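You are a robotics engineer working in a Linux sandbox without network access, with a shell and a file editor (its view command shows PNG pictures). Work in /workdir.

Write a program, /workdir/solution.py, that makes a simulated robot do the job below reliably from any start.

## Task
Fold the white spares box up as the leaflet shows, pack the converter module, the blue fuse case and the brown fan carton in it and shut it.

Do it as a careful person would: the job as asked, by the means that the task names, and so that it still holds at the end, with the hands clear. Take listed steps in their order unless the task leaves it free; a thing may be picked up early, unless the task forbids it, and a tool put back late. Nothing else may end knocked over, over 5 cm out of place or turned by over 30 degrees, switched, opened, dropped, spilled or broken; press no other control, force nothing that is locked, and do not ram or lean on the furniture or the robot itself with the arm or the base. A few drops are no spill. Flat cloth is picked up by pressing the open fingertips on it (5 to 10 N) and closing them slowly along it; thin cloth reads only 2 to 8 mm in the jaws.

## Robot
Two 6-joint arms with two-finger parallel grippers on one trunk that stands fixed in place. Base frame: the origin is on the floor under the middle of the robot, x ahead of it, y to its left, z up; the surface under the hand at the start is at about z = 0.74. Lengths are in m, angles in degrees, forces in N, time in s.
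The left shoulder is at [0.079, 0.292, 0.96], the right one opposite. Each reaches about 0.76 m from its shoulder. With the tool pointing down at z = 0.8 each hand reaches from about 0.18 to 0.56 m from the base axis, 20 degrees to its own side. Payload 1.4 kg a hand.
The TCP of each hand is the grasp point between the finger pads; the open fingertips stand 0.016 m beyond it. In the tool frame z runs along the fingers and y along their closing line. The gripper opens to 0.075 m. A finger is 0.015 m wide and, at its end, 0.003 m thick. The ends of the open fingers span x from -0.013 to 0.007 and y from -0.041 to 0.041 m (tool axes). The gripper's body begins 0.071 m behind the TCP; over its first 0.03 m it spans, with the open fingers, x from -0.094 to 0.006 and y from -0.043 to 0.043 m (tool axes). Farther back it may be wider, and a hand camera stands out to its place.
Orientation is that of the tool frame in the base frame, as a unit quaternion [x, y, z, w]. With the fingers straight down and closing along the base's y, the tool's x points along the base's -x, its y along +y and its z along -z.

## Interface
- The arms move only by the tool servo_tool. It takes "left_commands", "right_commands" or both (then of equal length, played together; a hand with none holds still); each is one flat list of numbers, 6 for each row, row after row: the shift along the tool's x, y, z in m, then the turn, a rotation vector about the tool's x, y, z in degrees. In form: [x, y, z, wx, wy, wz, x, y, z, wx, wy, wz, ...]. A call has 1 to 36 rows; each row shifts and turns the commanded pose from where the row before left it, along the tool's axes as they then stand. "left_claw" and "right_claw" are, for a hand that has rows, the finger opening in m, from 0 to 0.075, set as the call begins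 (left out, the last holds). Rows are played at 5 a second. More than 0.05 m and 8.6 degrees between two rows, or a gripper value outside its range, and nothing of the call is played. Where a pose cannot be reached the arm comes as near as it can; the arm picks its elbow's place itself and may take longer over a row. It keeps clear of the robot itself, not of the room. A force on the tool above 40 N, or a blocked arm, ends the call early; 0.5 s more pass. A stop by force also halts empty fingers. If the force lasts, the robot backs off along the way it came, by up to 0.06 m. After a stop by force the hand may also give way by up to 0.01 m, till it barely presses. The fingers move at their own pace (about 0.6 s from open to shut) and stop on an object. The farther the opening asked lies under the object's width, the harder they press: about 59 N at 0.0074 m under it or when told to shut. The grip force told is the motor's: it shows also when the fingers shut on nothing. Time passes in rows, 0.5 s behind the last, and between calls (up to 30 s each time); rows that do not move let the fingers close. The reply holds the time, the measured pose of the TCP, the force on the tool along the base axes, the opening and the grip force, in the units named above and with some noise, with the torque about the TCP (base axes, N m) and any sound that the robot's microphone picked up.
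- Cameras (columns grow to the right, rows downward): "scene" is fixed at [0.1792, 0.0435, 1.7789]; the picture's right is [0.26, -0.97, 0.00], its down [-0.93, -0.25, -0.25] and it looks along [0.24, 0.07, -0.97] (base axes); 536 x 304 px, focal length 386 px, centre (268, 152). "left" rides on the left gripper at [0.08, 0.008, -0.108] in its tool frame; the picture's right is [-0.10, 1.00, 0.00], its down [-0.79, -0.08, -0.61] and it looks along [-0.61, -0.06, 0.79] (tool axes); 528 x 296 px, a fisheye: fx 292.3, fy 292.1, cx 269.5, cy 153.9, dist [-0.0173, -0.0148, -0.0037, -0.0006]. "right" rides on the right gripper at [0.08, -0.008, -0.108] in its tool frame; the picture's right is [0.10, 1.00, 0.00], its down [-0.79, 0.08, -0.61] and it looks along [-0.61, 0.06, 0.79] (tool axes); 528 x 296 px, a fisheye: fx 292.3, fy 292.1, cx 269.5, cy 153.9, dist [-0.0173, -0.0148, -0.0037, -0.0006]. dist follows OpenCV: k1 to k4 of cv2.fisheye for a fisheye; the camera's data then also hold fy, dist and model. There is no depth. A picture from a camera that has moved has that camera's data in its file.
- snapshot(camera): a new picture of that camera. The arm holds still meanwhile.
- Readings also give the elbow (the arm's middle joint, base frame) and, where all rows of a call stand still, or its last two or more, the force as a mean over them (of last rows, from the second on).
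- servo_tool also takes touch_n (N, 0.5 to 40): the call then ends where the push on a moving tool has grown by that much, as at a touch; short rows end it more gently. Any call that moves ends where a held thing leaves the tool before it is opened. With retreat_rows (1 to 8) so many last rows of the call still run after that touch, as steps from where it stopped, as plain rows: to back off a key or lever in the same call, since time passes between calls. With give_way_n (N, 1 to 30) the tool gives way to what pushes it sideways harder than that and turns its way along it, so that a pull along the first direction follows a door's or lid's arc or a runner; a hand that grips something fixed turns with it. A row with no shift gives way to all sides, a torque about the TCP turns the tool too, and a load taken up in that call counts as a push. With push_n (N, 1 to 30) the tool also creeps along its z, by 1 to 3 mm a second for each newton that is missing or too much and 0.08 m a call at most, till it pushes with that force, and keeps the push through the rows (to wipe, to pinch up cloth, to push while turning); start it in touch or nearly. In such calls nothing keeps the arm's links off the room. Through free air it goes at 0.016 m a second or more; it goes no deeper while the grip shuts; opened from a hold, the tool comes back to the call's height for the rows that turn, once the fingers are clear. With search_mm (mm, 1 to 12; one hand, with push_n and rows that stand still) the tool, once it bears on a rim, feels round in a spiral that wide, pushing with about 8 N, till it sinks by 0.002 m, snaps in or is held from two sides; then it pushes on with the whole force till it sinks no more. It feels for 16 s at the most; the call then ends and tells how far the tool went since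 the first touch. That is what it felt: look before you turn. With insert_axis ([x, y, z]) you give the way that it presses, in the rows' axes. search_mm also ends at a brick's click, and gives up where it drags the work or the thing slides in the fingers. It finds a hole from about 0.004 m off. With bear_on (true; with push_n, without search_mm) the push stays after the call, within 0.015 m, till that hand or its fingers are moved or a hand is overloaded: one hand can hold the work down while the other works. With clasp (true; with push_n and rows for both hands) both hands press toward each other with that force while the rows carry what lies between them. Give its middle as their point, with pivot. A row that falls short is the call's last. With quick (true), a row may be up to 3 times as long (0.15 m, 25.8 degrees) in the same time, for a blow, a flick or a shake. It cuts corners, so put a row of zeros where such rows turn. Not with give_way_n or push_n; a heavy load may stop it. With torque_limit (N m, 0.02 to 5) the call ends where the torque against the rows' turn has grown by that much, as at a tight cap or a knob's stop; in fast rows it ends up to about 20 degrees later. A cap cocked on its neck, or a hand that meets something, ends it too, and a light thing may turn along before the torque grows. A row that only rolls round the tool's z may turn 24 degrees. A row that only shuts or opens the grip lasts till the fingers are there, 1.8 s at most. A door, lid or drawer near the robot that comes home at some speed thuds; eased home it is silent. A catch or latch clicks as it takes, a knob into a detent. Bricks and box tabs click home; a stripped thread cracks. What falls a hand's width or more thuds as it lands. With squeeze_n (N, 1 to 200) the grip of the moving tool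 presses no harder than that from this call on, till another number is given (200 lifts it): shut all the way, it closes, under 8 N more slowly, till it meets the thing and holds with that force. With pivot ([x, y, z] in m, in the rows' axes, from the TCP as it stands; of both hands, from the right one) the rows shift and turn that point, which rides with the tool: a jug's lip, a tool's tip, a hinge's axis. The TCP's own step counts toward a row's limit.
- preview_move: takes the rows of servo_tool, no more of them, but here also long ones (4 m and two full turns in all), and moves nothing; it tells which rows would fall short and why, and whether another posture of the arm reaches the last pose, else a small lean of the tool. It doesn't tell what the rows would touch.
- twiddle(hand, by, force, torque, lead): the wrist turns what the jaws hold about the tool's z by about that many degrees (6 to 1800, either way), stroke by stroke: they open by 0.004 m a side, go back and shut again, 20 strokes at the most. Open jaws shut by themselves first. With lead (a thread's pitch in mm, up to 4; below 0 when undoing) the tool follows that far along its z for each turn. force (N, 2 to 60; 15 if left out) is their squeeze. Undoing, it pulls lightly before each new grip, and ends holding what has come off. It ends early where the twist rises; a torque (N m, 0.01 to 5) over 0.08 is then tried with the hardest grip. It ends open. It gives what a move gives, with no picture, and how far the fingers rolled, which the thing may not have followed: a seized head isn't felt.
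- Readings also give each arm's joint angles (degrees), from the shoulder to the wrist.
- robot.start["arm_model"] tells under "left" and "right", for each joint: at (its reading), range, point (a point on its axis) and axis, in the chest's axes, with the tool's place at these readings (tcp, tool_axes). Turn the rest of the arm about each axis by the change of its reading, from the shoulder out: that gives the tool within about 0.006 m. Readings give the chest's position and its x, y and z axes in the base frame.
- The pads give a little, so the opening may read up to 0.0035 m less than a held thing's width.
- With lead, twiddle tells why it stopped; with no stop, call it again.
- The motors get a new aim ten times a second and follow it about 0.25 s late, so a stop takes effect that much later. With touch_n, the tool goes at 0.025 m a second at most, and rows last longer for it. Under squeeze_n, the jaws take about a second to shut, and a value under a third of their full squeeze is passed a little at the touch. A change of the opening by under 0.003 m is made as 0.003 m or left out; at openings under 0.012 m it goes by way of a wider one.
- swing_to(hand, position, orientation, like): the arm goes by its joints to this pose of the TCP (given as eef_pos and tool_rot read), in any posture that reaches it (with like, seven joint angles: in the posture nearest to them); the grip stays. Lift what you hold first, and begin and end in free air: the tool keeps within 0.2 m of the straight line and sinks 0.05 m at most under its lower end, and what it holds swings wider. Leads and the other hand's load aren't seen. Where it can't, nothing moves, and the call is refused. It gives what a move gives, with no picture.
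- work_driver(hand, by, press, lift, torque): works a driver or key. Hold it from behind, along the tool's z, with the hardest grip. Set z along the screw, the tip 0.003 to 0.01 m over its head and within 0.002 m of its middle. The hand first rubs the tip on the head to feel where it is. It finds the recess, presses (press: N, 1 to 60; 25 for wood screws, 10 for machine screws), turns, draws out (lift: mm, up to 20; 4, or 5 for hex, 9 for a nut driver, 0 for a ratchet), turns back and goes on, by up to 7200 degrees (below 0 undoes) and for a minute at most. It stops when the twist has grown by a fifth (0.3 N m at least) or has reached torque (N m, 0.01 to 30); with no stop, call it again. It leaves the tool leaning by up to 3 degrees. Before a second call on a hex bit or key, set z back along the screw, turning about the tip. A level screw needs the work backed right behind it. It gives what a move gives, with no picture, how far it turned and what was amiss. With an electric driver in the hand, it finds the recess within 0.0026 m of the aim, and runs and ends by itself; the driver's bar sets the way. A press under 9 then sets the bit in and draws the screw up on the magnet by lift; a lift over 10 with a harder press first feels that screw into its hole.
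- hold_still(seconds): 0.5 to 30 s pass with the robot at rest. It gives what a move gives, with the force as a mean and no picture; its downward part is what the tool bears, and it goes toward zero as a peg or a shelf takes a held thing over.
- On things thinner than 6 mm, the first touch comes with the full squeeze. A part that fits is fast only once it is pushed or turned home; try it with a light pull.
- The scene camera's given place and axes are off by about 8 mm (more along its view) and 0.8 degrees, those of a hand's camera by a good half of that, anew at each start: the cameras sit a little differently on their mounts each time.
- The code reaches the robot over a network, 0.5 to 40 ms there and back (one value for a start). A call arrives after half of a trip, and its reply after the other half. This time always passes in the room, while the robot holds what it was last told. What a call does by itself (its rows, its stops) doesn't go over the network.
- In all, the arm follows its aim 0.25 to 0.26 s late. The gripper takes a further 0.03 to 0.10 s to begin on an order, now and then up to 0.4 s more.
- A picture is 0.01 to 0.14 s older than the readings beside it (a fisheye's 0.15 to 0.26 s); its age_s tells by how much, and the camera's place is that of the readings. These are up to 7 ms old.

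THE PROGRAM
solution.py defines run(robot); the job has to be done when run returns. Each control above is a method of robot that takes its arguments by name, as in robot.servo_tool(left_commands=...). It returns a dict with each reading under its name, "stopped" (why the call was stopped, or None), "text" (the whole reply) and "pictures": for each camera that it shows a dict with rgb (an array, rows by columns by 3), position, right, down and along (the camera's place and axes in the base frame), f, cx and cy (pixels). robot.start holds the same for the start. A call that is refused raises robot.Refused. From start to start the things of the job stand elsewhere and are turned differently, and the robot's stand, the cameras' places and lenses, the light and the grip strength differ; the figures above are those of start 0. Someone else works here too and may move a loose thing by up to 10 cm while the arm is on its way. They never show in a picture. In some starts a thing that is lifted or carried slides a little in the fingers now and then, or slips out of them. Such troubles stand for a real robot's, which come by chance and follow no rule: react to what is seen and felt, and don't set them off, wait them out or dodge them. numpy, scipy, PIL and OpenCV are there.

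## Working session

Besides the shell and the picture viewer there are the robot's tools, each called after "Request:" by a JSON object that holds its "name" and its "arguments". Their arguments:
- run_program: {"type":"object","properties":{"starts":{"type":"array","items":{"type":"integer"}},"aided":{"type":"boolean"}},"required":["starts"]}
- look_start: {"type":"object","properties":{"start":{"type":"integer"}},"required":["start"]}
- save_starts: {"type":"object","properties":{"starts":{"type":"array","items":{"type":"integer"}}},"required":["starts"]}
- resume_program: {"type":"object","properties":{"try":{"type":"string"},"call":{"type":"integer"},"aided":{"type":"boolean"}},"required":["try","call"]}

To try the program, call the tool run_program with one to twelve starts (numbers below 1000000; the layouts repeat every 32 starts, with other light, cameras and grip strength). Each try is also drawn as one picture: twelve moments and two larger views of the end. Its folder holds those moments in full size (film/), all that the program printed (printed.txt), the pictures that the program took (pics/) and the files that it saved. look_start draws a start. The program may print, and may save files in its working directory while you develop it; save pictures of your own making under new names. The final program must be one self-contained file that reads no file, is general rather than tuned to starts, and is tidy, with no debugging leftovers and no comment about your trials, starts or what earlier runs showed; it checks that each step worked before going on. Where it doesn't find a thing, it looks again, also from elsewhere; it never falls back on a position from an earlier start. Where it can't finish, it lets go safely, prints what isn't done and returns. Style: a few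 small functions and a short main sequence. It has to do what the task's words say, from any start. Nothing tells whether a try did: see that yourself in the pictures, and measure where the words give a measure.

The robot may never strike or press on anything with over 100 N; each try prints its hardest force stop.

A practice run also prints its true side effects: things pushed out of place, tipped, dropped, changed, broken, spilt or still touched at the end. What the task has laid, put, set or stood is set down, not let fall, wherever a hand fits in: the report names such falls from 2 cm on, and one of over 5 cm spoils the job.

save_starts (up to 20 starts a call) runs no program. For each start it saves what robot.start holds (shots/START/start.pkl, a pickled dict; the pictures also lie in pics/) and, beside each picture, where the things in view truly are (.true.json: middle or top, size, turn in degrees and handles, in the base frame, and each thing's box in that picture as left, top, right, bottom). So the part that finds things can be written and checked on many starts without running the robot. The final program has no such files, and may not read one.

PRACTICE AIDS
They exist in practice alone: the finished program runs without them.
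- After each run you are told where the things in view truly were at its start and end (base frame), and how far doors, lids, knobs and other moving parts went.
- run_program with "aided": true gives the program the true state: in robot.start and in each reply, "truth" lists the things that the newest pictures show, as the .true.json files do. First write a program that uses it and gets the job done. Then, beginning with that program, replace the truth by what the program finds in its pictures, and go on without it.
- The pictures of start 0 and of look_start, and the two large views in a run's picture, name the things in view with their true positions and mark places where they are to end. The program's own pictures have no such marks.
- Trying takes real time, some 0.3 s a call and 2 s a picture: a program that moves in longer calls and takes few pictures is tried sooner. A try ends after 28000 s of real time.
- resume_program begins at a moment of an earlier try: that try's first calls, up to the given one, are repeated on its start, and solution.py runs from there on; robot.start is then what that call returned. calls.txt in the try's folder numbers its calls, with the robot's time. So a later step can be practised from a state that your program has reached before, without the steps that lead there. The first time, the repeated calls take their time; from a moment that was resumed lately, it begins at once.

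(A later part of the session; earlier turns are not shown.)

Request:
{"name": "run_program", "arguments": {"starts": [69,70,73,76,77,78,79,80,81,82,83,84], "aided": true}}

```text
start 69: the program ran to its end; ended at 2280 s after 1132 calls; force stops 2, the hardest at 40 N; side effects: none; picture: runs/117_start69/film.png
truly, at the start (base frame, m): white spares box middle [0.439, 0.263, 0.741], turned 0.0 degrees; converter module middle [0.616, -0.034, 0.749], turned -111.0 degrees; white spares box inside top [0.439, 0.265, 0.743], turned 0.0 degrees; blue fuse case middle [0.356, -0.069, 0.749], turned 36.0 degrees; brown fan carton middle [0.473, -0.016, 0.749], turned 55.0 degrees; white spares box left side middle [0.311, 0.264, 0.741], turned to 0.0 degrees (shut 90.0, open 0.0); white spares box left back ear middle [0.312, 0.371, 0.741], turned to 0.0 degrees (shut 90.0, open 0.0); white spares box back wall middle [0.44, 0.371, 0.741], turned to -0.0 degrees (shut 90.0, open 0.0); white spares box left front ear middle [0.31, 0.156, 0.741], turned to -0.0 degrees (shut 90.0, open 0.0); white spares box front wall middle [0.438, 0.155, 0.741], turned to -0.0 degrees (shut 90.0, open 0.0); white spares box wall top middle [0.438, 0.125, 0.741], turned to -0.0 degrees (shut 90.0, open 0.0); white spares box inner wall middle [0.438, 0.096, 0.741], turned to -0.0 degrees (shut 90.0, open 0.0); white spares box right side middle [0.567, 0.262, 0.741], turned to 0.0 degrees (shut 90.0, open 0.0); white spares box left lid wing middle [0.323, 0.478, 0.741], turned to 0.0 degrees (shut 90.0, open 0.0); white spares box lid middle [0.44, 0.474, 0.741], turned to 0.0 degrees (shut 90.0, open 0.0); white spares box right back ear middle [0.568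, 0.37, 0.741], turned to 0.0 degrees (shut 90.0, open 0.0)
truly, at the end (base frame, m): white spares box middle [0.403, 0.046, 0.741], turned -2.0 degrees; converter module middle [0.372, 0.08, 0.752], turned 178.0 degrees; white spares box inside top [0.403, 0.048, 0.743], turned -2.0 degrees; blue fuse case middle [0.365, 0.019, 0.752], turned -3.0 degrees; brown fan carton middle [0.452, 0.033, 0.752], turned 88.0 degrees; white spares box left front ear middle [0.327, -0.03, 0.768], turned to 89.6 degrees (shut 90.0, open 0.0); white spares box wall top middle [0.4, -0.033, 0.794], turned to 92.2 degrees (shut 90.0, open 0.0); white spares box lid flap middle [0.4, -0.024, 0.774], turned to 87.9 degrees (shut 90.0, open 0.0); white spares box front wall middle [0.399, -0.036, 0.768], turned to 89.5 degrees (shut 90.0, open 0.0); white spares box inner wall middle [0.4, -0.029, 0.768], turned to 87.0 degrees (shut 90.0, open 0.0); white spares box left lid wing middle [0.307, 0.053, 0.775], turned to 93.9 degrees (shut 90.0, open 0.0); white spares box left side middle [0.301, 0.05, 0.768], turned to 89.5 degrees (shut 90.0, open 0.0); white spares box lid middle [0.403, 0.053, 0.795], turned to 91.7 degrees (shut 90.0, open 0.0); white spares box left back ear middle [0.333, 0.127, 0.768], turned to 89.5 degrees (shut 90.0, open 0.0); white spares box right lid wing middle [0.499, 0.046, 0.775], turned to 92.2 degrees (shut 90.0, open 0.0); white spares box back wall middle [0.406, 0.129, 0.768], turned to 87.6 degrees (shut 90.0, open 0.0)
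truly, parts that move: white spares box left side turns from 90 (shut) to 0 (open) degrees: 0 at the start, 0 to 136 on the way, 89.5 at the end; white spares box left back ear turns from 90 (shut) to 0 (open) degrees: 0 at the start, -3 to 141.6 on the way, 89.5 at the end; white spares box back wall turns from 90 (shut) to 0 (open) degrees: -0 at the start, -1.3 to 90.5 on the way, 87.6 at the end; white spares box left front ear turns from 90 (shut) to 0 (open) degrees: -0 at the start, -3 to 140.4 on the way, 89.6 at the end; white spares box front wall turns from 90 (shut) to 0 (open) degrees: -0 at the start, -1.4 to 91.5 on the way, 89.5 at the end; white spares box wall top turns from 90 (shut) to 0 (open) degrees: -0 at the start, -0.2 to 110.7 on the way, 92.2 at the end; white spares box inner wall turns from 90 (shut) to 0 (open) degrees: -0 at the start, -0.2 to 109.3 on the way, 87 at the end; white spares box right side turns from 90 (shut) to 0 (open) degrees: 0 at the start, 0 to 137.2 on the way, 89.5 at the end

start 70: the program ran to its end; ended at 1668 s after 871 calls; force stops 0; side effects: none; picture: runs/117_start70/film.png
truly, at the start (base frame, m): white spares box middle [0.381, 0.34, 0.741], turned -29.0 degrees; converter module middle [0.519, -0.032, 0.749], turned -93.0 degrees; white spares box inside top [0.382, 0.342, 0.743], turned -29.0 degrees; blue fuse case middle [0.361, -0.171, 0.749], turned -147.0 degrees; brown fan carton middle [0.375, -0.019, 0.749], turned -35.0 degrees; white spares box front wall middle [0.329, 0.245, 0.741], turned to -0.0 degrees (shut 90.0, open 0.0); white spares box wall top middle [0.315, 0.219, 0.741], turned to -0.0 degrees (shut 90.0, open 0.0); white spares box inner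 wall middle [0.301, 0.193, 0.741], turned to -0.0 degrees (shut 90.0, open 0.0); white spares box left front ear middle [0.217, 0.307, 0.741], turned to -0.0 degrees (shut 90.0, open 0.0); white spares box right front ear middle [0.442, 0.185, 0.741], turned to -0.0 degrees (shut 90.0, open 0.0); white spares box left side middle [0.269, 0.402, 0.741], turned to 0.0 degrees (shut 90.0, open 0.0); white spares box right side middle [0.494, 0.279, 0.741], turned to 0.0 degrees (shut 90.0, open 0.0); white spares box back wall middle [0.433, 0.436, 0.741], turned to -0.0 degrees (shut 90.0, open 0.0); white spares box left back ear middle [0.32, 0.496, 0.741], turned to 0.0 degrees (shut 90.0, open 0.0); white spares box right back ear middle [0.545, 0.374, 0.741], turned to 0.0 degrees (shut 90.0, open 0.0); leaflet middle [0.684, 0.256, 0.873], turned -101.0 degrees
truly, at the end (base frame, m): white spares box middle [0.416, 0.194, 0.741], turned 5.0 degrees; converter module middle [0.568, -0.178, 0.749], turned -93.0 degrees; white spares box inside top [0.416, 0.195, 0.743], turned 5.0 degrees; blue fuse case middle [0.361, -0.171, 0.749], turned -147.0 degrees; brown fan carton middle [0.462, -0.141, 0.749], turned -35.0 degrees; white spares box left side middle [0.311, 0.185, 0.768], turned to 81.7 degrees (shut 90.0, open 0.0); white spares box left front ear middle [0.347, 0.106, 0.772], turned to 84.2 degrees (shut 90.0, open 0.0); white spares box left back ear middle [0.333, 0.268, 0.772], turned to 83.7 degrees (shut 90.0, open 0.0); white spares box inner wall middle [0.424, 0.104, 0.8], turned to 72.1 degrees (shut 90.0, open 0.0); white spares box front wall middle [0.425, 0.096, 0.763], turned to 52.5 degrees (shut 90.0, open 0.0); white spares box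 back wall middle [0.407, 0.302, 0.742], turned to 0.1 degrees (shut 90.0, open 0.0); white spares box right front ear middle [0.5, 0.119, 0.772], turned to 83.9 degrees (shut 90.0, open 0.0); white spares box right back ear middle [0.486, 0.282, 0.772], turned to 83.3 degrees (shut 90.0, open 0.0); white spares box right side middle [0.522, 0.203, 0.768], turned to 81.5 degrees (shut 90.0, open 0.0); white spares box left lid wing middle [0.281, 0.398, 0.742], turned to 0.0 degrees (shut 90.0, open 0.0); white spares box lid middle [0.398, 0.404, 0.742], turned to -0.2 degrees (shut 90.0, open 0.0)
truly, parts that move: white spares box front wall turns from 90 (shut) to 0 (open) degrees: -0 at the start, -1.3 to 91.5 on the way, 52.5 at the end; white spares box wall top turns from 90 (shut) to 0 (open) degrees: -0 at the start, -1.1 to 60.4 on the way, 34.2 at the end; white spares box inner wall turns from 90 (shut) to 0 (open) degrees: -0 at the start, -0 to 123.1 on the way, 72.1 at the end; white spares box left front ear turns from 90 (shut) to 0 (open) degrees: -0 at the start, -3.9 to 141.1 on the way, 84.2 at the end; white spares box right front ear turns from 90 (shut) to 0 (open) degrees: -0 at the start, -3.3 to 140.6 on the way, 83.9 at the end; white spares box left side turns from 90 (shut) to 0 (open) degrees: 0 at the start, 0 to 136.5 on the way, 81.7 at the end; white spares box right side turns from 90 (shut) to 0 (open) degrees: 0 at the start, 0 to 136.2 on the way, 81.5 at the end; white spares box back wall turns from 90 (shut) to 0 (open) degrees: -0 at the start, -1.1 to 0.2 on the way, 0.1 at the end

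start 73: the program ran to its end; ended at 2510 s after 1237 calls; force stops 7, the hardest at 43 N; side effects: none; picture: runs/117_start73/film.png
truly, at the start (base frame, m): white spares box middle [0.366, 0.229, 0.741], turned 13.0 degrees; converter module middle [0.618, -0.066, 0.749], turned 46.0 degrees; white spares box inside top [0.366, 0.23, 0.743], turned 13.0 degrees; blue fuse case middle [0.422, -0.051, 0.749], turned 16.0 degrees; brown fan carton middle [0.454, -0.134, 0.749], turned 173.0 degrees; white spares box front wall middle [0.39, 0.123, 0.741], turned to -0.0 degrees (shut 90.0, open 0.0); white spares box left side middle [0.241, 0.201, 0.741], turned to -0.0 degrees (shut 90.0, open 0.0); white spares box wall top middle [0.397, 0.094, 0.741], turned to -0.0 degrees (shut 90.0, open 0.0); white spares box left front ear middle [0.265, 0.096, 0.741], turned to -0.0 degrees (shut 90.0, open 0.0); white spares box inner wall middle [0.403, 0.065, 0.741], turned to -0.0 degrees (shut 90.0, open 0.0); white spares box back wall middle [0.343, 0.334, 0.741], turned to -0.0 degrees (shut 90.0, open 0.0); white spares box right side middle [0.491, 0.257, 0.741], turned to 0.0 degrees (shut 90.0, open 0.0); white spares box left back ear middle [0.218, 0.305, 0.741], turned to 0.0 degrees (shut 90.0, open 0.0); white spares box right front ear middle [0.515, 0.152, 0.741], turned to -0.0 degrees (shut 90.0, open 0.0); white spares box right back ear middle [0.468, 0.362, 0.741], turned to 0.0 degrees (shut 90.0, open 0.0); white spares box lid middle [0.32, 0.435, 0.741], turned to -0.0 degrees (shut 90.0, open 0.0)
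truly, at the end (base frame, m): white spares box middle [0.43, 0.045, 0.741], turned -4.0 degrees; converter module middle [0.4, 0.08, 0.752], turned -4.0 degrees; white spares box inside top [0.43, 0.047, 0.743], turned -4.0 degrees; blue fuse case middle [0.384, 0.021, 0.752], turned -4.0 degrees; brown fan carton middle [0.475, 0.031, 0.752], turned 177.0 degrees; white spares box left front ear middle [0.353, -0.028, 0.768], turned to 89.6 degrees (shut 90.0, open 0.0); white spares box wall top middle [0.425, -0.033, 0.795], turned to 83.2 degrees (shut 90.0, open 0.0); white spares box lid flap middle [0.426, -0.025, 0.776], turned to 88.4 degrees (shut 90.0, open 0.0); white spares box front wall middle [0.425, -0.036, 0.768], turned to 89.5 degrees (shut 90.0, open 0.0); white spares box inner wall middle [0.426, -0.029, 0.769], turned to 95.9 degrees (shut 90.0, open 0.0); white spares box left lid wing middle [0.334, 0.055, 0.776], turned to 91.9 degrees (shut 90.0, open 0.0); white spares box left side middle [0.329, 0.052, 0.768], turned to 89.6 degrees (shut 90.0, open 0.0); white spares box lid middle [0.431, 0.053, 0.796], turned to 91.2 degrees (shut 90.0, open 0.0); white spares box left back ear middle [0.363, 0.128, 0.768], turned to 89.5 degrees (shut 90.0, open 0.0); white spares box back wall middle [0.435, 0.128, 0.768], turned to 87.5 degrees (shut 90.0, open 0.0); white spares box right lid wing middle [0.527, 0.043, 0.776], turned to 90.4 degrees (shut 90.0, open 0.0)
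truly, parts that move: white spares box front wall turns from 90 (shut) to 0 (open) degrees: -0 at the start, -1.6 to 91.7 on the way, 89.5 at the end; white spares box left side turns from 90 (shut) to 0 (open) degrees: -0 at the start, -0 to 136.4 on the way, 89.6 at the end; white spares box wall top turns from 90 (shut) to 0 (open) degrees: -0 at the start, -0.1 to 92.2 on the way, 83.2 at the end; white spares box left front ear turns from 90 (shut) to 0 (open) degrees: -0 at the start, -3.7 to 141.4 on the way, 89.6 at the end; white spares box inner wall turns from 90 (shut) to 0 (open) degrees: -0 at the start, -0.2 to 110 on the way, 95.9 at the end; white spares box back wall turns from 90 (shut) to 0 (open) degrees: -0 at the start, -1.3 to 90.5 on the way, 87.5 at the end; white spares box right side turns from 90 (shut) to 0 (open) degrees: 0 at the start, 0 to 136.6 on the way, 89.6 at the end; white spares box left back ear turns from 90 (shut) to 0 (open) degrees: 0 at the start, -3.7 to 141 on the way, 89.5 at the end

start 76: the program ran to its end; ended at 2660 s after 1262 calls; force stops 2, the hardest at 40 N; side effects: none; picture: runs/117_start76/film.png
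truly, at the start (base frame, m): white spares box middle [0.485, 0.075, 0.741], turned 34.0 degrees; converter module middle [0.716, -0.178, 0.749], turned 136.0 degrees; white spares box inside top [0.484, 0.077, 0.743], turned 34.0 degrees; blue fuse case middle [0.394, -0.167, 0.749], turned 108.0 degrees; brown fan carton middle [0.512, -0.214, 0.749], turned 122.0 degrees; white spares box left back ear middle [0.319, 0.094, 0.741], turned to 0.0 degrees (shut 90.0, open 0.0); white spares box left side middle [0.378, 0.004, 0.741], turned to 0.0 degrees (shut 90.0, open 0.0); white spares box left lid wing middle [0.268, 0.189, 0.741], turned to 0.0 degrees (shut 90.0, open 0.0); white spares box left front ear middle [0.438, -0.085, 0.741], turned to -0.0 degrees (shut 90.0, open 0.0); white spares box back wall middle [0.425, 0.165, 0.741], turned to -0.0 degrees (shut 90.0, open 0.0); white spares box lid middle [0.368, 0.251, 0.741], turned to 0.0 degrees (shut 90.0, open 0.0); white spares box lid flap middle [0.314, 0.333, 0.741], turned to 0.0 degrees (shut 90.0, open 0.0); white spares box wall top middle [0.561, -0.04, 0.741], turned to -0.0 degrees (shut 90.0, open 0.0); white spares box front wall middle [0.545, -0.015, 0.741], turned to -0.0 degrees (shut 90.0, open 0.0); white spares box inner wall middle [0.578, -0.064, 0.741], turned to -0.0 degrees (shut 90.0, open 0.0); white spares box right back ear middle [0.532, 0.236, 0.741], turned to 0.0 degrees (shut 90.0, open 0.0)
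truly, at the end (base frame, m): white spares box middle [0.427, 0.045, 0.741], turned -1.0 degrees; converter module middle [0.395, 0.08, 0.752], turned 179.0 degrees; white spares box inside top [0.427, 0.047, 0.743], turned -1.0 degrees; blue fuse case middle [0.393, 0.018, 0.752], turned -1.0 degrees; brown fan carton middle [0.474, 0.033, 0.752], turned 179.0 degrees; white spares box left front ear middle [0.353, -0.032, 0.768], turned to 89.6 degrees (shut 90.0, open 0.0); white spares box wall top middle [0.425, -0.033, 0.794], turned to 90.9 degrees (shut 90.0, open 0.0); white spares box lid flap middle [0.425, -0.025, 0.773], turned to 87.6 degrees (shut 90.0, open 0.0); white spares box front wall middle [0.425, -0.037, 0.768], turned to 89.5 degrees (shut 90.0, open 0.0); white spares box inner wall middle [0.425, -0.03, 0.768], turned to 88.3 degrees (shut 90.0, open 0.0); white spares box left lid wing middle [0.332, 0.051, 0.774], turned to 95.8 degrees (shut 90.0, open 0.0); white spares box left side middle [0.325, 0.047, 0.768], turned to 89.5 degrees (shut 90.0, open 0.0); white spares box lid middle [0.427, 0.052, 0.795], turned to 92.1 degrees (shut 90.0, open 0.0); white spares box left back ear middle [0.356, 0.125, 0.768], turned to 89.5 degrees (shut 90.0, open 0.0); white spares box back wall middle [0.429, 0.128, 0.768], turned to 87.6 degrees (shut 90.0, open 0.0); white spares box right lid wing middle [0.524, 0.047, 0.774], turned to 89.3 degrees (shut 90.0, open 0.0)
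truly, parts that move: white spares box left back ear turns from 90 (shut) to 0 (open) degrees: 0 at the start, -5.5 to 141.5 on the way, 89.5 at the end; white spares box left side turns from 90 (shut) to 0 (open) degrees: 0 at the start, 0 to 137.3 on the way, 89.5 at the end; white spares box left lid wing turns from 90 (shut) to 0 (open) degrees: 0 at the start, 0 to 161.5 on the way, 95.8 at the end; white spares box left front ear turns from 90 (shut) to 0 (open) degrees: -0 at the start, -5.5 to 140.6 on the way, 89.6 at the end; white spares box back wall turns from 90 (shut) to 0 (open) degrees: -0 at the start, -1.3 to 90.5 on the way, 87.6 at the end; white spares box lid turns from 90 (shut) to 0 (open) degrees: 0 at the start, -0.5 to 92.1 on the way, 92.1 at the end; white spares box lid flap turns from 90 (shut) to 0 (open) degrees: 0 at the start, 0 to 149.5 on the way, 87.6 at the end; white spares box wall top turns from 90 (shut) to 0 (open) degrees: -0 at the start, -0.2 to 104.9 on the way, 90.9 at the end

start 77: the program ran to its end; ended at 2260 s after 1099 calls; force stops 4, the hardest at 40 N; side effects: none; picture: runs/117_start77/film.png
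truly, at the start (base frame, m): white spares box middle [0.468, 0.198, 0.741], turned 5.0 degrees; converter module middle [0.3, -0.06, 0.749], turned -21.0 degrees; white spares box inside top [0.468, 0.2, 0.743], turned 5.0 degrees; blue fuse case middle [0.307, -0.206, 0.749], turned -13.0 degrees; brown fan carton middle [0.577, -0.058, 0.749], turned 18.0 degrees; white spares box left side middle [0.34, 0.188, 0.741], turned to 0.0 degrees (shut 90.0, open 0.0); white spares box left front ear middle [0.349, 0.081, 0.741], turned to -0.0 degrees (shut 90.0, open 0.0); white spares box inner wall middle [0.482, 0.031, 0.741], turned to -0.0 degrees (shut 90.0, open 0.0); white spares box left back ear middle [0.331, 0.295, 0.741], turned to 0.0 degrees (shut 90.0, open 0.0); white spares box wall top middle [0.479, 0.061, 0.741], turned to -0.0 degrees (shut 90.0, open 0.0); white spares box front wall middle [0.477, 0.091, 0.741], turned to -0.0 degrees (shut 90.0, open 0.0); white spares box back wall middle [0.459, 0.306, 0.741], turned to -0.0 degrees (shut 90.0, open 0.0); white spares box left lid wing middle [0.333, 0.403, 0.741], turned to 0.0 degrees (shut 90.0, open 0.0); white spares box right side middle [0.596, 0.209, 0.741], turned to 0.0 degrees (shut 90.0, open 0.0); white spares box lid middle [0.451, 0.409, 0.741], turned to 0.0 degrees (shut 90.0, open 0.0); white spares box right front ear middle [0.604, 0.102, 0.741], turned to -0.0 degrees (shut 90.0, open 0.0)
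truly, at the end (base frame, m): white spares box middle [0.413, 0.027, 0.741], turned -1.0 degrees; converter module middle [0.378, 0.061, 0.752], turned -1.0 degrees; white spares box inside top [0.413, 0.029, 0.743], turned -1.0 degrees; blue fuse case middle [0.375, -0.001, 0.752], turned -1.0 degrees; brown fan carton middle [0.464, 0.015, 0.752], turned -1.0 degrees; white spares box left front ear middle [0.339, -0.05, 0.768], turned to 89.6 degrees (shut 90.0, open 0.0); white spares box wall top middle [0.411, -0.052, 0.795], turned to 87.0 degrees (shut 90.0, open 0.0); white spares box lid flap middle [0.411, -0.043, 0.775], turned to 88.1 degrees (shut 90.0, open 0.0); white spares box left lid wing middle [0.316, 0.032, 0.775], turned to 91.6 degrees (shut 90.0, open 0.0); white spares box front wall middle [0.411, -0.055, 0.768], turned to 89.5 degrees (shut 90.0, open 0.0); white spares box inner wall middle [0.411, -0.048, 0.769], turned to 92.2 degrees (shut 90.0, open 0.0); white spares box left side middle [0.311, 0.029, 0.768], turned to 89.5 degrees (shut 90.0, open 0.0); white spares box lid middle [0.413, 0.034, 0.796], turned to 91.6 degrees (shut 90.0, open 0.0); white spares box left back ear middle [0.341, 0.107, 0.768], turned to 89.5 degrees (shut 90.0, open 0.0); white spares box back wall middle [0.414, 0.11, 0.768], turned to 87.6 degrees (shut 90.0, open 0.0); white spares box right lid wing middle [0.509, 0.029, 0.775], turned to 91.6 degrees (shut 90.0, open 0.0)
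truly, parts that move: white spares box left side turns from 90 (shut) to 0 (open) degrees: 0 at the start, 0 to 137.1 on the way, 89.5 at the end; white spares box left front ear turns from 90 (shut) to 0 (open) degrees: -0 at the start, -5 to 140 on the way, 89.6 at the end; white spares box inner wall turns from 90 (shut) to 0 (open) degrees: -0 at the start, -0.1 to 110.5 on the way, 92.2 at the end; white spares box left back ear turns from 90 (shut) to 0 (open) degrees: 0 at the start, -5 to 141.1 on the way, 89.5 at the end; white spares box wall top turns from 90 (shut) to 0 (open) degrees: -0 at the start, -0.1 to 96.4 on the way, 87 at the end; white spares box front wall turns from 90 (shut) to 0 (open) degrees: -0 at the start, -2 to 91.5 on the way, 89.5 at the end; white spares box back wall turns from 90 (shut) to 0 (open) degrees: -0 at the start, -1.3 to 90.5 on the way, 87.6 at the end; white spares box left lid wing turns from 90 (shut) to 0 (open) degrees: 0 at the start, 0 to 154.3 on the way, 91.6 at the end

start 78: the program ran to its end; ended at 2688 s after 1283 calls; force stops 4, the hardest at 40 N; side effects: none; picture: runs/117_start78/film.png
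truly, at the start (base frame, m): white spares box middle [0.433, 0.116, 0.741], turned 8.0 degrees; converter module middle [0.656, -0.142, 0.749], turned -72.0 degrees; white spares box inside top [0.433, 0.118, 0.743], turned 8.0 degrees; blue fuse case middle [0.48, -0.245, 0.749], turned 169.0 degrees; brown fan carton middle [0.442, -0.141, 0.749], turned 34.0 degrees; white spares box left side middle [0.306, 0.099, 0.741], turned to 0.0 degrees (shut 90.0, open 0.0); white spares box left back ear middle [0.292, 0.206, 0.741], turned to 0.0 degrees (shut 90.0, open 0.0); white spares box left front ear middle [0.321, -0.007, 0.741], turned to -0.0 degrees (shut 90.0, open 0.0); white spares box back wall middle [0.419, 0.223, 0.741], turned to -0.0 degrees (shut 90.0, open 0.0); white spares box left lid wing middle [0.289, 0.313, 0.741], turned to 0.0 degrees (shut 90.0, open 0.0); white spares box front wall middle [0.448, 0.009, 0.741], turned to -0.0 degrees (shut 90.0, open 0.0); white spares box wall top middle [0.452, -0.021, 0.741], turned to -0.0 degrees (shut 90.0, open 0.0); white spares box inner wall middle [0.456, -0.05, 0.741], turned to -0.0 degrees (shut 90.0, open 0.0); white spares box lid middle [0.406, 0.326, 0.741], turned to 0.0 degrees (shut 90.0, open 0.0); white spares box right side middle [0.561, 0.133, 0.741], turned to 0.0 degrees (shut 90.0, open 0.0); white spares box right back ear middle [0.546, 0.24, 0.741], turned to 0.0 degrees (shut 90.0, open 0.0)
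truly, at the end (base frame, m): white spares box middle [0.426, 0.032, 0.741], turned 1.0 degrees; converter module middle [0.392, 0.065, 0.752], turned 0.0 degrees; white spares box inside top [0.426, 0.034, 0.743], turned 1.0 degrees; blue fuse case middle [0.392, 0.005, 0.752], turned -179.0 degrees; brown fan carton middle [0.474, 0.022, 0.752], turned 91.0 degrees; white spares box left front ear middle [0.355, -0.047, 0.768], turned to 89.6 degrees (shut 90.0, open 0.0); white spares box wall top middle [0.427, -0.046, 0.794], turned to 91.0 degrees (shut 90.0, open 0.0); white spares box left lid wing middle [0.33, 0.035, 0.775], turned to 91.5 degrees (shut 90.0, open 0.0); white spares box lid flap middle [0.427, -0.038, 0.774], turned to 87.8 degrees (shut 90.0, open 0.0); white spares box left side middle [0.325, 0.031, 0.768], turned to 89.5 degrees (shut 90.0, open 0.0); white spares box front wall middle [0.427, -0.049, 0.768], turned to 89.5 degrees (shut 90.0, open 0.0); white spares box inner wall middle [0.427, -0.042, 0.768], turned to 88.3 degrees (shut 90.0, open 0.0); white spares box lid middle [0.426, 0.04, 0.795], turned to 91.9 degrees (shut 90.0, open 0.0); white spares box left back ear middle [0.353, 0.11, 0.768], turned to 89.5 degrees (shut 90.0, open 0.0); white spares box back wall middle [0.425, 0.115, 0.768], turned to 87.6 degrees (shut 90.0, open 0.0); white spares box right lid wing middle [0.523, 0.037, 0.775], turned to 90.3 degrees (shut 90.0, open 0.0)
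truly, parts that move: white spares box left side turns from 90 (shut) to 0 (open) degrees: 0 at the start, 0 to 136.7 on the way, 89.5 at the end; white spares box left back ear turns from 90 (shut) to 0 (open) degrees: 0 at the start, -4.2 to 141.7 on the way, 89.5 at the end; white spares box left front ear turns from 90 (shut) to 0 (open) degrees: -0 at the start, -4.2 to 140.6 on the way, 89.6 at the end; white spares box back wall turns from 90 (shut) to 0 (open) degrees: -0 at the start, -1.4 to 90.5 on the way, 87.6 at the end; white spares box left lid wing turns from 90 (shut) to 0 (open) degrees: 0 at the start, 0 to 154.4 on the way, 91.5 at the end; white spares box front wall turns from 90 (shut) to 0 (open) degrees: -0 at the start, -1.7 to 91.5 on the way, 89.5 at the end; white spares box wall top turns from 90 (shut) to 0 (open) degrees: -0 at the start, -0.1 to 107.2 on the way, 91 at the end; white spares box inner wall turns from 90 (shut) to 0 (open) degrees: -0 at the start, -0.1 to 106.6 on the way, 88.3 at the end

start 79: the program ran to its end; ended at 2563 s after 1241 calls; force stops 2, the hardest at 40 N; side effects: none; picture: runs/117_start79/film.png
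truly, at the start (base frame, m): white spares box middle [0.519, 0.044, 0.741], turned 32.0 degrees; converter module middle [0.418, -0.175, 0.749], turned -13.0 degrees; white spares box inside top [0.518, 0.045, 0.743], turned 32.0 degrees; blue fuse case middle [0.531, -0.252, 0.749], turned 166.0 degrees; brown fan carton middle [0.624, -0.187, 0.749], turned 84.0 degrees; white spares box left back ear middle [0.353, 0.068, 0.741], turned to 0.0 degrees (shut 90.0, open 0.0); white spares box left lid wing middle [0.306, 0.164, 0.741], turned to 0.0 degrees (shut 90.0, open 0.0); white spares box left side middle [0.41, -0.024, 0.741], turned to 0.0 degrees (shut 90.0, open 0.0); white spares box back wall middle [0.462, 0.136, 0.741], turned to -0.0 degrees (shut 90.0, open 0.0); white spares box lid middle [0.407, 0.223, 0.741], turned to -0.0 degrees (shut 90.0, open 0.0); white spares box lid flap middle [0.356, 0.307, 0.741], turned to 0.0 degrees (shut 90.0, open 0.0); white spares box left front ear middle [0.467, -0.115, 0.741], turned to -0.0 degrees (shut 90.0, open 0.0); white spares box right lid wing middle [0.505, 0.288, 0.741], turned to 0.0 degrees (shut 90.0, open 0.0); white spares box right back ear middle [0.571, 0.203, 0.741], turned to 0.0 degrees (shut 90.0, open 0.0); white spares box front wall middle [0.576, -0.048, 0.741], turned to -0.0 degrees (shut 90.0, open 0.0); white spares box right side middle [0.628, 0.111, 0.741], turned to 0.0 degrees (shut 90.0, open 0.0)
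truly, at the end (base frame, m): white spares box middle [0.42, 0.019, 0.741], turned -1.0 degrees; converter module middle [0.387, 0.053, 0.752], turned -1.0 degrees; white spares box inside top [0.42, 0.021, 0.743], turned -1.0 degrees; blue fuse case middle [0.383, -0.008, 0.752], turned 179.0 degrees; brown fan carton middle [0.464, 0.006, 0.752], turned 89.0 degrees; white spares box left front ear middle [0.346, -0.058, 0.768], turned to 89.6 degrees (shut 90.0, open 0.0); white spares box wall top middle [0.418, -0.059, 0.795], turned to 87.8 degrees (shut 90.0, open 0.0); white spares box lid flap middle [0.418, -0.051, 0.775], turned to 88.1 degrees (shut 90.0, open 0.0); white spares box front wall middle [0.418, -0.063, 0.768], turned to 89.5 degrees (shut 90.0, open 0.0); white spares box inner wall middle [0.418, -0.056, 0.769], turned to 91.4 degrees (shut 90.0, open 0.0); white spares box left lid wing middle [0.324, 0.024, 0.775], turned to 94.3 degrees (shut 90.0, open 0.0); white spares box left side middle [0.318, 0.021, 0.768], turned to 89.5 degrees (shut 90.0, open 0.0); white spares box lid middle [0.42, 0.026, 0.796], turned to 91.6 degrees (shut 90.0, open 0.0); white spares box left back ear middle [0.349, 0.099, 0.768], turned to 89.5 degrees (shut 90.0, open 0.0); white spares box back wall middle [0.421, 0.102, 0.768], turned to 87.6 degrees (shut 90.0, open 0.0); white spares box right lid wing middle [0.516, 0.021, 0.775], turned to 92.6 degrees (shut 90.0, open 0.0)
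truly, parts that move: white spares box left back ear turns from 90 (shut) to 0 (open) degrees: 0 at the start, -5.8 to 142 on the way, 89.5 at the end; white spares box left lid wing turns from 90 (shut) to 0 (open) degrees: 0 at the start, 0 to 158.1 on the way, 94.3 at the end; white spares box left side turns from 90 (shut) to 0 (open) degrees: 0 at the start, 0 to 137.5 on the way, 89.5 at the end; white spares box back wall turns from 90 (shut) to 0 (open) degrees: -0 at the start, -1.4 to 90.5 on the way, 87.6 at the end; white spares box lid turns from 90 (shut) to 0 (open) degrees: -0 at the start, -0.5 to 92 on the way, 91.6 at the end; white spares box lid flap turns from 90 (shut) to 0 (open) degrees: 0 at the start, 0 to 151 on the way, 88.1 at the end; white spares box left front ear turns from 90 (shut) to 0 (open) degrees: -0 at the start, -5.9 to 140.3 on the way, 89.6 at the end; white spares box right lid wing turns from 90 (shut) to 0 (open) degrees: 0 at the start, 0 to 161.8 on the way, 92.6 at the end

start 80: the program ran to its end; ended at 2492 s after 1212 calls; force stops 2, the hardest at 40 N; side effects: none; picture: runs/117_start80/film.png
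truly, at the start (base frame, m): white spares box middle [0.409, 0.278, 0.741], turned 30.0 degrees; converter module middle [0.586, -0.069, 0.749], turned 53.0 degrees; white spares box inside top [0.408, 0.28, 0.743], turned 30.0 degrees; blue fuse case middle [0.336, -0.019, 0.749], turned 99.0 degrees; brown fan carton middle [0.483, -0.085, 0.749], turned -156.0 degrees; white spares box left side middle [0.297, 0.215, 0.741], turned to 0.0 degrees (shut 90.0, open 0.0); white spares box left back ear middle [0.244, 0.308, 0.741], turned to 0.0 degrees (shut 90.0, open 0.0); white spares box back wall middle [0.355, 0.372, 0.741], turned to -0.0 degrees (shut 90.0, open 0.0); white spares box left front ear middle [0.351, 0.121, 0.741], turned to -0.0 degrees (shut 90.0, open 0.0); white spares box front wall middle [0.462, 0.184, 0.741], turned to -0.0 degrees (shut 90.0, open 0.0); white spares box wall top middle [0.477, 0.158, 0.741], turned to -0.0 degrees (shut 90.0, open 0.0); white spares box right side middle [0.52, 0.342, 0.741], turned to 0.0 degrees (shut 90.0, open 0.0); white spares box left lid wing middle [0.2, 0.407, 0.741], turned to 0.0 degrees (shut 90.0, open 0.0); white spares box lid middle [0.304, 0.462, 0.741], turned to -0.0 degrees (shut 90.0, open 0.0); white spares box inner wall middle [0.491, 0.133, 0.741], turned to -0.0 degrees (shut 90.0, open 0.0); white spares box right back ear middle [0.467, 0.435, 0.741], turned to 0.0 degrees (shut 90.0, open 0.0)
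truly, at the end (base frame, m): white spares box middle [0.414, 0.021, 0.741], turned -2.0 degrees; converter module middle [0.38, 0.055, 0.752], turned -3.0 degrees; white spares box inside top [0.414, 0.023, 0.743], turned -2.0 degrees; blue fuse case middle [0.375, -0.005, 0.752], turned -3.0 degrees; brown fan carton middle [0.456, 0.007, 0.752], turned 179.0 degrees; white spares box left front ear middle [0.338, -0.054, 0.768], turned to 89.6 degrees (shut 90.0, open 0.0); white spares box wall top middle [0.41, -0.057, 0.795], turned to 88.3 degrees (shut 90.0, open 0.0); white spares box lid flap middle [0.411, -0.049, 0.775], turned to 88.2 degrees (shut 90.0, open 0.0); white spares box front wall middle [0.41, -0.061, 0.768], turned to 89.5 degrees (shut 90.0, open 0.0); white spares box inner wall middle [0.41, -0.053, 0.769], turned to 90.9 degrees (shut 90.0, open 0.0); white spares box left lid wing middle [0.318, 0.029, 0.776], turned to 94.5 degrees (shut 90.0, open 0.0); white spares box left side middle [0.312, 0.026, 0.768], turned to 89.5 degrees (shut 90.0, open 0.0); white spares box lid middle [0.414, 0.028, 0.796], turned to 91.4 degrees (shut 90.0, open 0.0); white spares box left back ear middle [0.345, 0.103, 0.768], turned to 89.5 degrees (shut 90.0, open 0.0); white spares box back wall middle [0.417, 0.104, 0.768], turned to 87.6 degrees (shut 90.0, open 0.0); white spares box right lid wing middle [0.51, 0.021, 0.775], turned to 92.8 degrees (shut 90.0, open 0.0)
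truly, parts that move: white spares box left side turns from 90 (shut) to 0 (open) degrees: 0 at the start, 0 to 136.8 on the way, 89.5 at the end; white spares box left back ear turns from 90 (shut) to 0 (open) degrees: 0 at the start, -4.5 to 141.1 on the way, 89.5 at the end; white spares box back wall turns from 90 (shut) to 0 (open) degrees: -0 at the start, -1.5 to 90.5 on the way, 87.6 at the end; white spares box left front ear turns from 90 (shut) to 0 (open) degrees: -0 at the start, -4.6 to 140.4 on the way, 89.6 at the end; white spares box front wall turns from 90 (shut) to 0 (open) degrees: -0 at the start, -1.2 to 91.5 on the way, 89.5 at the end; white spares box wall top turns from 90 (shut) to 0 (open) degrees: -0 at the start, -0.2 to 100 on the way, 88.3 at the end; white spares box right side turns from 90 (shut) to 0 (open) degrees: 0 at the start, 0 to 138 on the way, 89.5 at the end; white spares box left lid wing turns from 90 (shut) to 0 (open) degrees: 0 at the start, 0 to 158.3 on the way, 94.5 at the end

start 81: the program ran to its end; ended at 2455 s after 1153 calls; force stops 5, the hardest at 40 N; side effects: none; picture: runs/117_start81/film.png
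truly, at the start (base frame, m): white spares box middle [0.431, 0.192, 0.741], turned -19.0 degrees; converter module middle [0.503, -0.062, 0.749], turned 29.0 degrees; white spares box inside top [0.432, 0.194, 0.743], turned -19.0 degrees; blue fuse case middle [0.36, -0.153, 0.749], turned 3.0 degrees; brown fan carton middle [0.514, -0.261, 0.749], turned -4.0 degrees; white spares box left front ear middle [0.275, 0.133, 0.741], turned to -0.0 degrees (shut 90.0, open 0.0); white spares box left side middle [0.31, 0.235, 0.741], turned to 0.0 degrees (shut 90.0, open 0.0); white spares box front wall middle [0.395, 0.09, 0.742], turned to 0.0 degrees (shut 90.0, open 0.0); white spares box wall top middle [0.385, 0.062, 0.742], turned to -0.0 degrees (shut 90.0, open 0.0); white spares box inner wall middle [0.375, 0.034, 0.742], turned to -0.0 degrees (shut 90.0, open 0.0); white spares box left back ear middle [0.346, 0.336, 0.742], turned to 0.0 degrees (shut 90.0, open 0.0); white spares box back wall middle [0.467, 0.294, 0.741], turned to -0.0 degrees (shut 90.0, open 0.0); white spares box right front ear middle [0.516, 0.048, 0.742], turned to 0.0 degrees (shut 90.0, open 0.0); white spares box right side middle [0.552, 0.15, 0.742], turned to 0.0 degrees (shut 90.0, open 0.0); white spares box right back ear middle [0.588, 0.251, 0.742], turned to 0.0 degrees (shut 90.0, open 0.0); white spares box left lid wing middle [0.392, 0.434, 0.741], turned to 0.0 degrees (shut 90.0, open 0.0)
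truly, at the end (base frame, m): white spares box middle [0.426, 0.057, 0.741], turned -1.0 degrees; converter module middle [0.39, 0.093, 0.752], turned -1.0 degrees; white spares box inside top [0.426, 0.059, 0.743], turned -1.0 degrees; blue fuse case middle [0.388, 0.032, 0.752], turned -2.0 degrees; brown fan carton middle [0.471, 0.047, 0.752], turned -1.0 degrees; white spares box left front ear middle [0.352, -0.02, 0.768], turned to 89.6 degrees (shut 90.0, open 0.0); white spares box wall top middle [0.425, -0.021, 0.795], turned to 90.5 degrees (shut 90.0, open 0.0); white spares box lid flap middle [0.425, -0.013, 0.774], turned to 87.7 degrees (shut 90.0, open 0.0); white spares box front wall middle [0.425, -0.024, 0.768], turned to 89.5 degrees (shut 90.0, open 0.0); white spares box inner wall middle [0.425, -0.017, 0.768], turned to 88.7 degrees (shut 90.0, open 0.0); white spares box left lid wing middle [0.33, 0.062, 0.775], turned to 93.5 degrees (shut 90.0, open 0.0); white spares box left side middle [0.324, 0.059, 0.768], turned to 89.5 degrees (shut 90.0, open 0.0); white spares box lid middle [0.426, 0.065, 0.795], turned to 92.0 degrees (shut 90.0, open 0.0); white spares box left back ear middle [0.355, 0.137, 0.768], turned to 89.5 degrees (shut 90.0, open 0.0); white spares box back wall middle [0.427, 0.14, 0.768], turned to 87.6 degrees (shut 90.0, open 0.0); white spares box right lid wing middle [0.522, 0.06, 0.775], turned to 92.3 degrees (shut 90.0, open 0.0)
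truly, parts that move: white spares box left front ear turns from 90 (shut) to 0 (open) degrees: -0 at the start, -4.3 to 140 on the way, 89.6 at the end; white spares box left side turns from 90 (shut) to 0 (open) degrees: 0 at the start, 0 to 136.7 on the way, 89.5 at the end; white spares box front wall turns from 90 (shut) to 0 (open) degrees: 0 at the start, -2 to 92.3 on the way, 89.5 at the end; white spares box wall top turns from 90 (shut) to 0 (open) degrees: -0 at the start, -0.1 to 106.7 on the way, 90.5 at the end; white spares box inner wall turns from 90 (shut) to 0 (open) degrees: -0 at the start, -0.1 to 109.3 on the way, 88.7 at the end; white spares box left back ear turns from 90 (shut) to 0 (open) degrees: 0 at the start, -4.3 to 141.9 on the way, 89.5 at the end; white spares box back wall turns from 90 (shut) to 0 (open) degrees: -0 at the start, -1.4 to 90.5 on the way, 87.6 at the end; white spares box right front ear turns from 90 (shut) to 0 (open) degrees: 0 at the start, -5.8 to 140.2 on the way, 89.6 at the end

start 82: the program ran to its end; ended at 2551 s after 1235 calls; force stops 4, the hardest at 40 N; side effects: none; picture: runs/117_start82/film.png
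truly, at the start (base frame, m): white spares box middle [0.455, 0.14, 0.741], turned -30.0 degrees; converter module middle [0.678, 0.03, 0.749], turned -93.0 degrees; white spares box inside top [0.456, 0.141, 0.743], turned -30.0 degrees; blue fuse case middle [0.359, -0.141, 0.749], turned -110.0 degrees; brown fan carton middle [0.497, -0.165, 0.749], turned 82.0 degrees; white spares box left front ear middle [0.291, 0.111, 0.741], turned to -0.0 degrees (shut 90.0, open 0.0); white spares box inner wall middle [0.371, -0.005, 0.741], turned to -0.0 degrees (shut 90.0, open 0.0); white spares box wall top middle [0.386, 0.02, 0.741], turned to -0.0 degrees (shut 90.0, open 0.0); white spares box left side middle [0.344, 0.204, 0.741], turned to 0.0 degrees (shut 90.0, open 0.0); white spares box front wall middle [0.401, 0.046, 0.741], turned to -0.0 degrees (shut 90.0, open 0.0); white spares box right front ear middle [0.512, -0.017, 0.741], turned to -0.0 degrees (shut 90.0, open 0.0); white spares box left back ear middle [0.398, 0.297, 0.741], turned to 0.0 degrees (shut 90.0, open 0.0); white spares box back wall middle [0.509, 0.234, 0.741], turned to -0.0 degrees (shut 90.0, open 0.0); white spares box right side middle [0.566, 0.076, 0.741], turned to 0.0 degrees (shut 90.0, open 0.0); white spares box left lid wing middle [0.461, 0.384, 0.741], turned to 0.0 degrees (shut 90.0, open 0.0)
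truly, at the end (base frame, m): white spares box middle [0.429, 0.027, 0.741], turned 0.0 degrees; converter module middle [0.398, 0.062, 0.752], turned 180.0 degrees; white spares box inside top [0.429, 0.029, 0.743], turned 0.0 degrees; blue fuse case middle [0.393, 0.0, 0.752], turned 179.0 degrees; brown fan carton middle [0.477, 0.016, 0.752], turned 90.0 degrees; white spares box left front ear middle [0.356, -0.051, 0.768], turned to 89.6 degrees (shut 90.0, open 0.0); white spares box wall top middle [0.428, -0.051, 0.794], turned to 90.8 degrees (shut 90.0, open 0.0); white spares box lid flap middle [0.428, -0.043, 0.773], turned to 87.7 degrees (shut 90.0, open 0.0); white spares box front wall middle [0.428, -0.054, 0.768], turned to 89.5 degrees (shut 90.0, open 0.0); white spares box left lid wing middle [0.333, 0.032, 0.775], turned to 93.1 degrees (shut 90.0, open 0.0); white spares box inner wall middle [0.428, -0.047, 0.768], turned to 88.5 degrees (shut 90.0, open 0.0); white spares box left side middle [0.327, 0.028, 0.768], turned to 89.5 degrees (shut 90.0, open 0.0); white spares box lid middle [0.429, 0.035, 0.795], turned to 92.0 degrees (shut 90.0, open 0.0); white spares box left back ear middle [0.357, 0.106, 0.768], turned to 89.5 degrees (shut 90.0, open 0.0); white spares box back wall middle [0.429, 0.11, 0.768], turned to 87.6 degrees (shut 90.0, open 0.0); white spares box right lid wing middle [0.525, 0.03, 0.775], turned to 92.7 degrees (shut 90.0, open 0.0)
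truly, parts that move: white spares box left front ear turns from 90 (shut) to 0 (open) degrees: -0 at the start, -6.4 to 140.3 on the way, 89.6 at the end; white spares box inner wall turns from 90 (shut) to 0 (open) degrees: -0 at the start, -0.1 to 98.3 on the way, 88.5 at the end; white spares box wall top turns from 90 (shut) to 0 (open) degrees: -0 at the start, -0.2 to 101.7 on the way, 90.8 at the end; white spares box left side turns from 90 (shut) to 0 (open) degrees: 0 at the start, 0 to 137.7 on the way, 89.5 at the end; white spares box front wall turns from 90 (shut) to 0 (open) degrees: -0 at the start, -2.3 to 91.4 on the way, 89.5 at the end; white spares box right front ear turns from 90 (shut) to 0 (open) degrees: -0 at the start, -3.8 to 141.2 on the way, 89.6 at the end; white spares box left back ear turns from 90 (shut) to 0 (open) degrees: 0 at the start, -6.4 to 141.6 on the way, 89.5 at the end; white spares box back wall turns from 90 (shut) to 0 (open) degrees: -0 at the start, -1.5 to 90.5 on the way, 87.6 at the end

start 83: the program ran to its end; ended at 2446 s after 1182 calls; force stops 2, the hardest at 40 N; side effects: none; picture: runs/117_start83/film.png
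truly, at the start (base frame, m): white spares box middle [0.456, 0.11, 0.741], turned 34.0 degrees; converter module middle [0.592, -0.187, 0.749], turned 111.0 degrees; white spares box inside top [0.455, 0.112, 0.743], turned 34.0 degrees; blue fuse case middle [0.407, -0.252, 0.749], turned -34.0 degrees; brown fan carton middle [0.402, -0.15, 0.749], turned -141.0 degrees; white spares box left back ear middle [0.29, 0.129, 0.741], turned to 0.0 degrees (shut 90.0, open 0.0); white spares box left side middle [0.349, 0.039, 0.741], turned to 0.0 degrees (shut 90.0, open 0.0); white spares box back wall middle [0.396, 0.2, 0.741], turned to -0.0 degrees (shut 90.0, open 0.0); white spares box left lid wing middle [0.239, 0.224, 0.741], turned to 0.0 degrees (shut 90.0, open 0.0); white spares box lid middle [0.339, 0.286, 0.741], turned to -0.0 degrees (shut 90.0, open 0.0); white spares box left front ear middle [0.408, -0.05, 0.741], turned to -0.0 degrees (shut 90.0, open 0.0); white spares box front wall middle [0.516, 0.02, 0.741], turned to -0.0 degrees (shut 90.0, open 0.0); white spares box right back ear middle [0.503, 0.271, 0.741], turned to 0.0 degrees (shut 90.0, open 0.0); white spares box lid flap middle [0.285, 0.368, 0.741], turned to 0.0 degrees (shut 90.0, open 0.0); white spares box right lid wing middle [0.435, 0.354, 0.741], turned to 0.0 degrees (shut 90.0, open 0.0); white spares box right side middle [0.563, 0.181, 0.741], turned to 0.0 degrees (shut 90.0, open 0.0)
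truly, at the end (base frame, m): white spares box middle [0.428, 0.042, 0.741], turned 0.0 degrees; converter module middle [0.395, 0.074, 0.752], turned 180.0 degrees; white spares box inside top [0.428, 0.044, 0.743], turned 0.0 degrees; blue fuse case middle [0.391, 0.016, 0.752], turned -1.0 degrees; brown fan carton middle [0.472, 0.03, 0.752], turned -90.0 degrees; white spares box left front ear middle [0.355, -0.036, 0.768], turned to 89.6 degrees (shut 90.0, open 0.0); white spares box wall top middle [0.428, -0.036, 0.794], turned to 90.7 degrees (shut 90.0, open 0.0); white spares box left lid wing middle [0.333, 0.046, 0.775], turned to 94.0 degrees (shut 90.0, open 0.0); white spares box lid flap middle [0.428, -0.028, 0.773], turned to 87.6 degrees (shut 90.0, open 0.0); white spares box left side middle [0.326, 0.043, 0.768], turned to 89.5 degrees (shut 90.0, open 0.0); white spares box front wall middle [0.428, -0.04, 0.768], turned to 89.5 degrees (shut 90.0, open 0.0); white spares box inner wall middle [0.428, -0.033, 0.768], turned to 88.6 degrees (shut 90.0, open 0.0); white spares box lid middle [0.428, 0.049, 0.795], turned to 92.0 degrees (shut 90.0, open 0.0); white spares box left back ear middle [0.356, 0.121, 0.768], turned to 89.5 degrees (shut 90.0, open 0.0); white spares box back wall middle [0.429, 0.125, 0.768], turned to 87.6 degrees (shut 90.0, open 0.0); white spares box right lid wing middle [0.525, 0.045, 0.775], turned to 91.3 degrees (shut 90.0, open 0.0)
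truly, parts that move: white spares box left back ear turns from 90 (shut) to 0 (open) degrees: 0 at the start, -4.3 to 141 on the way, 89.5 at the end; white spares box left side turns from 90 (shut) to 0 (open) degrees: 0 at the start, 0 to 136.7 on the way, 89.5 at the end; white spares box back wall turns from 90 (shut) to 0 (open) degrees: -0 at the start, -1.3 to 90.5 on the way, 87.6 at the end; white spares box left lid wing turns from 90 (shut) to 0 (open) degrees: 0 at the start, 0 to 157.9 on the way, 94 at the end; white spares box lid turns from 90 (shut) to 0 (open) degrees: -0 at the start, -0.3 to 92 on the way, 92 at the end; white spares box left front ear turns from 90 (shut) to 0 (open) degrees: -0 at the start, -4.3 to 140.8 on the way, 89.6 at the end; white spares box front wall turns from 90 (shut) to 0 (open) degrees: -0 at the start, -0.7 to 91.3 on the way, 89.5 at the end; white spares box right back ear turns from 90 (shut) to 0 (open) degrees: 0 at the start, -10.7 to 141 on the way, 89.5 at the end

start 84: the program ran to its end; ended at 2400 s after 1178 calls; force stops 8, the hardest at 40 N; side effects: none; picture: runs/117_start84/film.png
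truly, at the start (base frame, m): white spares box middle [0.401, 0.126, 0.741], turned 11.0 degrees; converter module middle [0.404, -0.147, 0.749], turned 41.0 degrees; white spares box inside top [0.401, 0.127, 0.743], turned 11.0 degrees; blue fuse case middle [0.27, -0.117, 0.749], turned -165.0 degrees; brown fan carton middle [0.331, -0.285, 0.749], turned 92.0 degrees; white spares box left side middle [0.275, 0.101, 0.741], turned to 0.0 degrees (shut 90.0, open 0.0); white spares box left front ear middle [0.296, -0.004, 0.741], turned to -0.0 degrees (shut 90.0, open 0.0); white spares box left back ear middle [0.255, 0.207, 0.741], turned to 0.0 degrees (shut 90.0, open 0.0); white spares box front wall middle [0.422, 0.019, 0.741], turned to -0.0 degrees (shut 90.0, open 0.0); white spares box back wall middle [0.381, 0.232, 0.741], turned to -0.0 degrees (shut 90.0, open 0.0); white spares box wall top middle [0.427, -0.01, 0.741], turned to -0.0 degrees (shut 90.0, open 0.0); white spares box inner wall middle [0.433, -0.039, 0.741], turned to -0.0 degrees (shut 90.0, open 0.0); white spares box right side middle [0.527, 0.15, 0.741], turned to 0.0 degrees (shut 90.0, open 0.0); white spares box left lid wing middle [0.245, 0.314, 0.741], turned to 0.0 degrees (shut 90.0, open 0.0); white spares box right front ear middle [0.547, 0.044, 0.741], turned to -0.0 degrees (shut 90.0, open 0.0); white spares box lid middle [0.361, 0.333, 0.741], turned to 0.0 degrees (shut 90.0, open 0.0)
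truly, at the end (base frame, m): white spares box middle [0.411, 0.024, 0.741], turned -6.0 degrees; converter module middle [0.379, 0.06, 0.752], turned -6.0 degrees; white spares box inside top [0.411, 0.025, 0.743], turned -6.0 degrees; blue fuse case middle [0.373, 0.0, 0.752], turned 174.0 degrees; brown fan carton middle [0.457, 0.007, 0.752], turned -6.0 degrees; white spares box left front ear middle [0.331, -0.047, 0.768], turned to 89.6 degrees (shut 90.0, open 0.0); white spares box wall top middle [0.403, -0.054, 0.795], turned to 89.4 degrees (shut 90.0, open 0.0); white spares box lid flap middle [0.404, -0.046, 0.774], turned to 87.9 degrees (shut 90.0, open 0.0); white spares box front wall middle [0.403, -0.058, 0.768], turned to 89.5 degrees (shut 90.0, open 0.0); white spares box inner wall middle [0.403, -0.051, 0.769], turned to 89.8 degrees (shut 90.0, open 0.0); white spares box left lid wing middle [0.316, 0.037, 0.775], turned to 94.0 degrees (shut 90.0, open 0.0); white spares box left side middle [0.31, 0.034, 0.768], turned to 89.5 degrees (shut 90.0, open 0.0); white spares box lid middle [0.412, 0.031, 0.795], turned to 91.7 degrees (shut 90.0, open 0.0); white spares box left back ear middle [0.347, 0.109, 0.768], turned to 89.5 degrees (shut 90.0, open 0.0); white spares box back wall middle [0.42, 0.106, 0.768], turned to 87.6 degrees (shut 90.0, open 0.0); white spares box right lid wing middle [0.508, 0.017, 0.775], turned to 89.5 degrees (shut 90.0, open 0.0)
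truly, parts that move: white spares box left side turns from 90 (shut) to 0 (open) degrees: 0 at the start, 0 to 137.3 on the way, 89.5 at the end; white spares box left front ear turns from 90 (shut) to 0 (open) degrees: -0 at the start, -5.6 to 140.6 on the way, 89.6 at the end; white spares box left back ear turns from 90 (shut) to 0 (open) degrees: 0 at the start, -5.5 to 141.5 on the way, 89.5 at the end; white spares box front wall turns from 90 (shut) to 0 (open) degrees: -0 at the start, -1.3 to 91.5 on the way, 89.5 at the end; white spares box back wall turns from 90 (shut) to 0 (open) degrees: -0 at the start, -1.1 to 90.5 on the way, 87.6 at the end; white spares box wall top turns from 90 (shut) to 0 (open) degrees: -0 at the start, -0.2 to 100.2 on the way, 89.4 at the end; white spares box inner wall turns from 90 (shut) to 0 (open) degrees: -0 at the start, -0.1 to 109.9 on the way, 89.8 at the end; white spares box right side turns from 90 (shut) to 0 (open) degrees: 0 at the start, 0 to 137.8 on the way, 89.5 at the end
```

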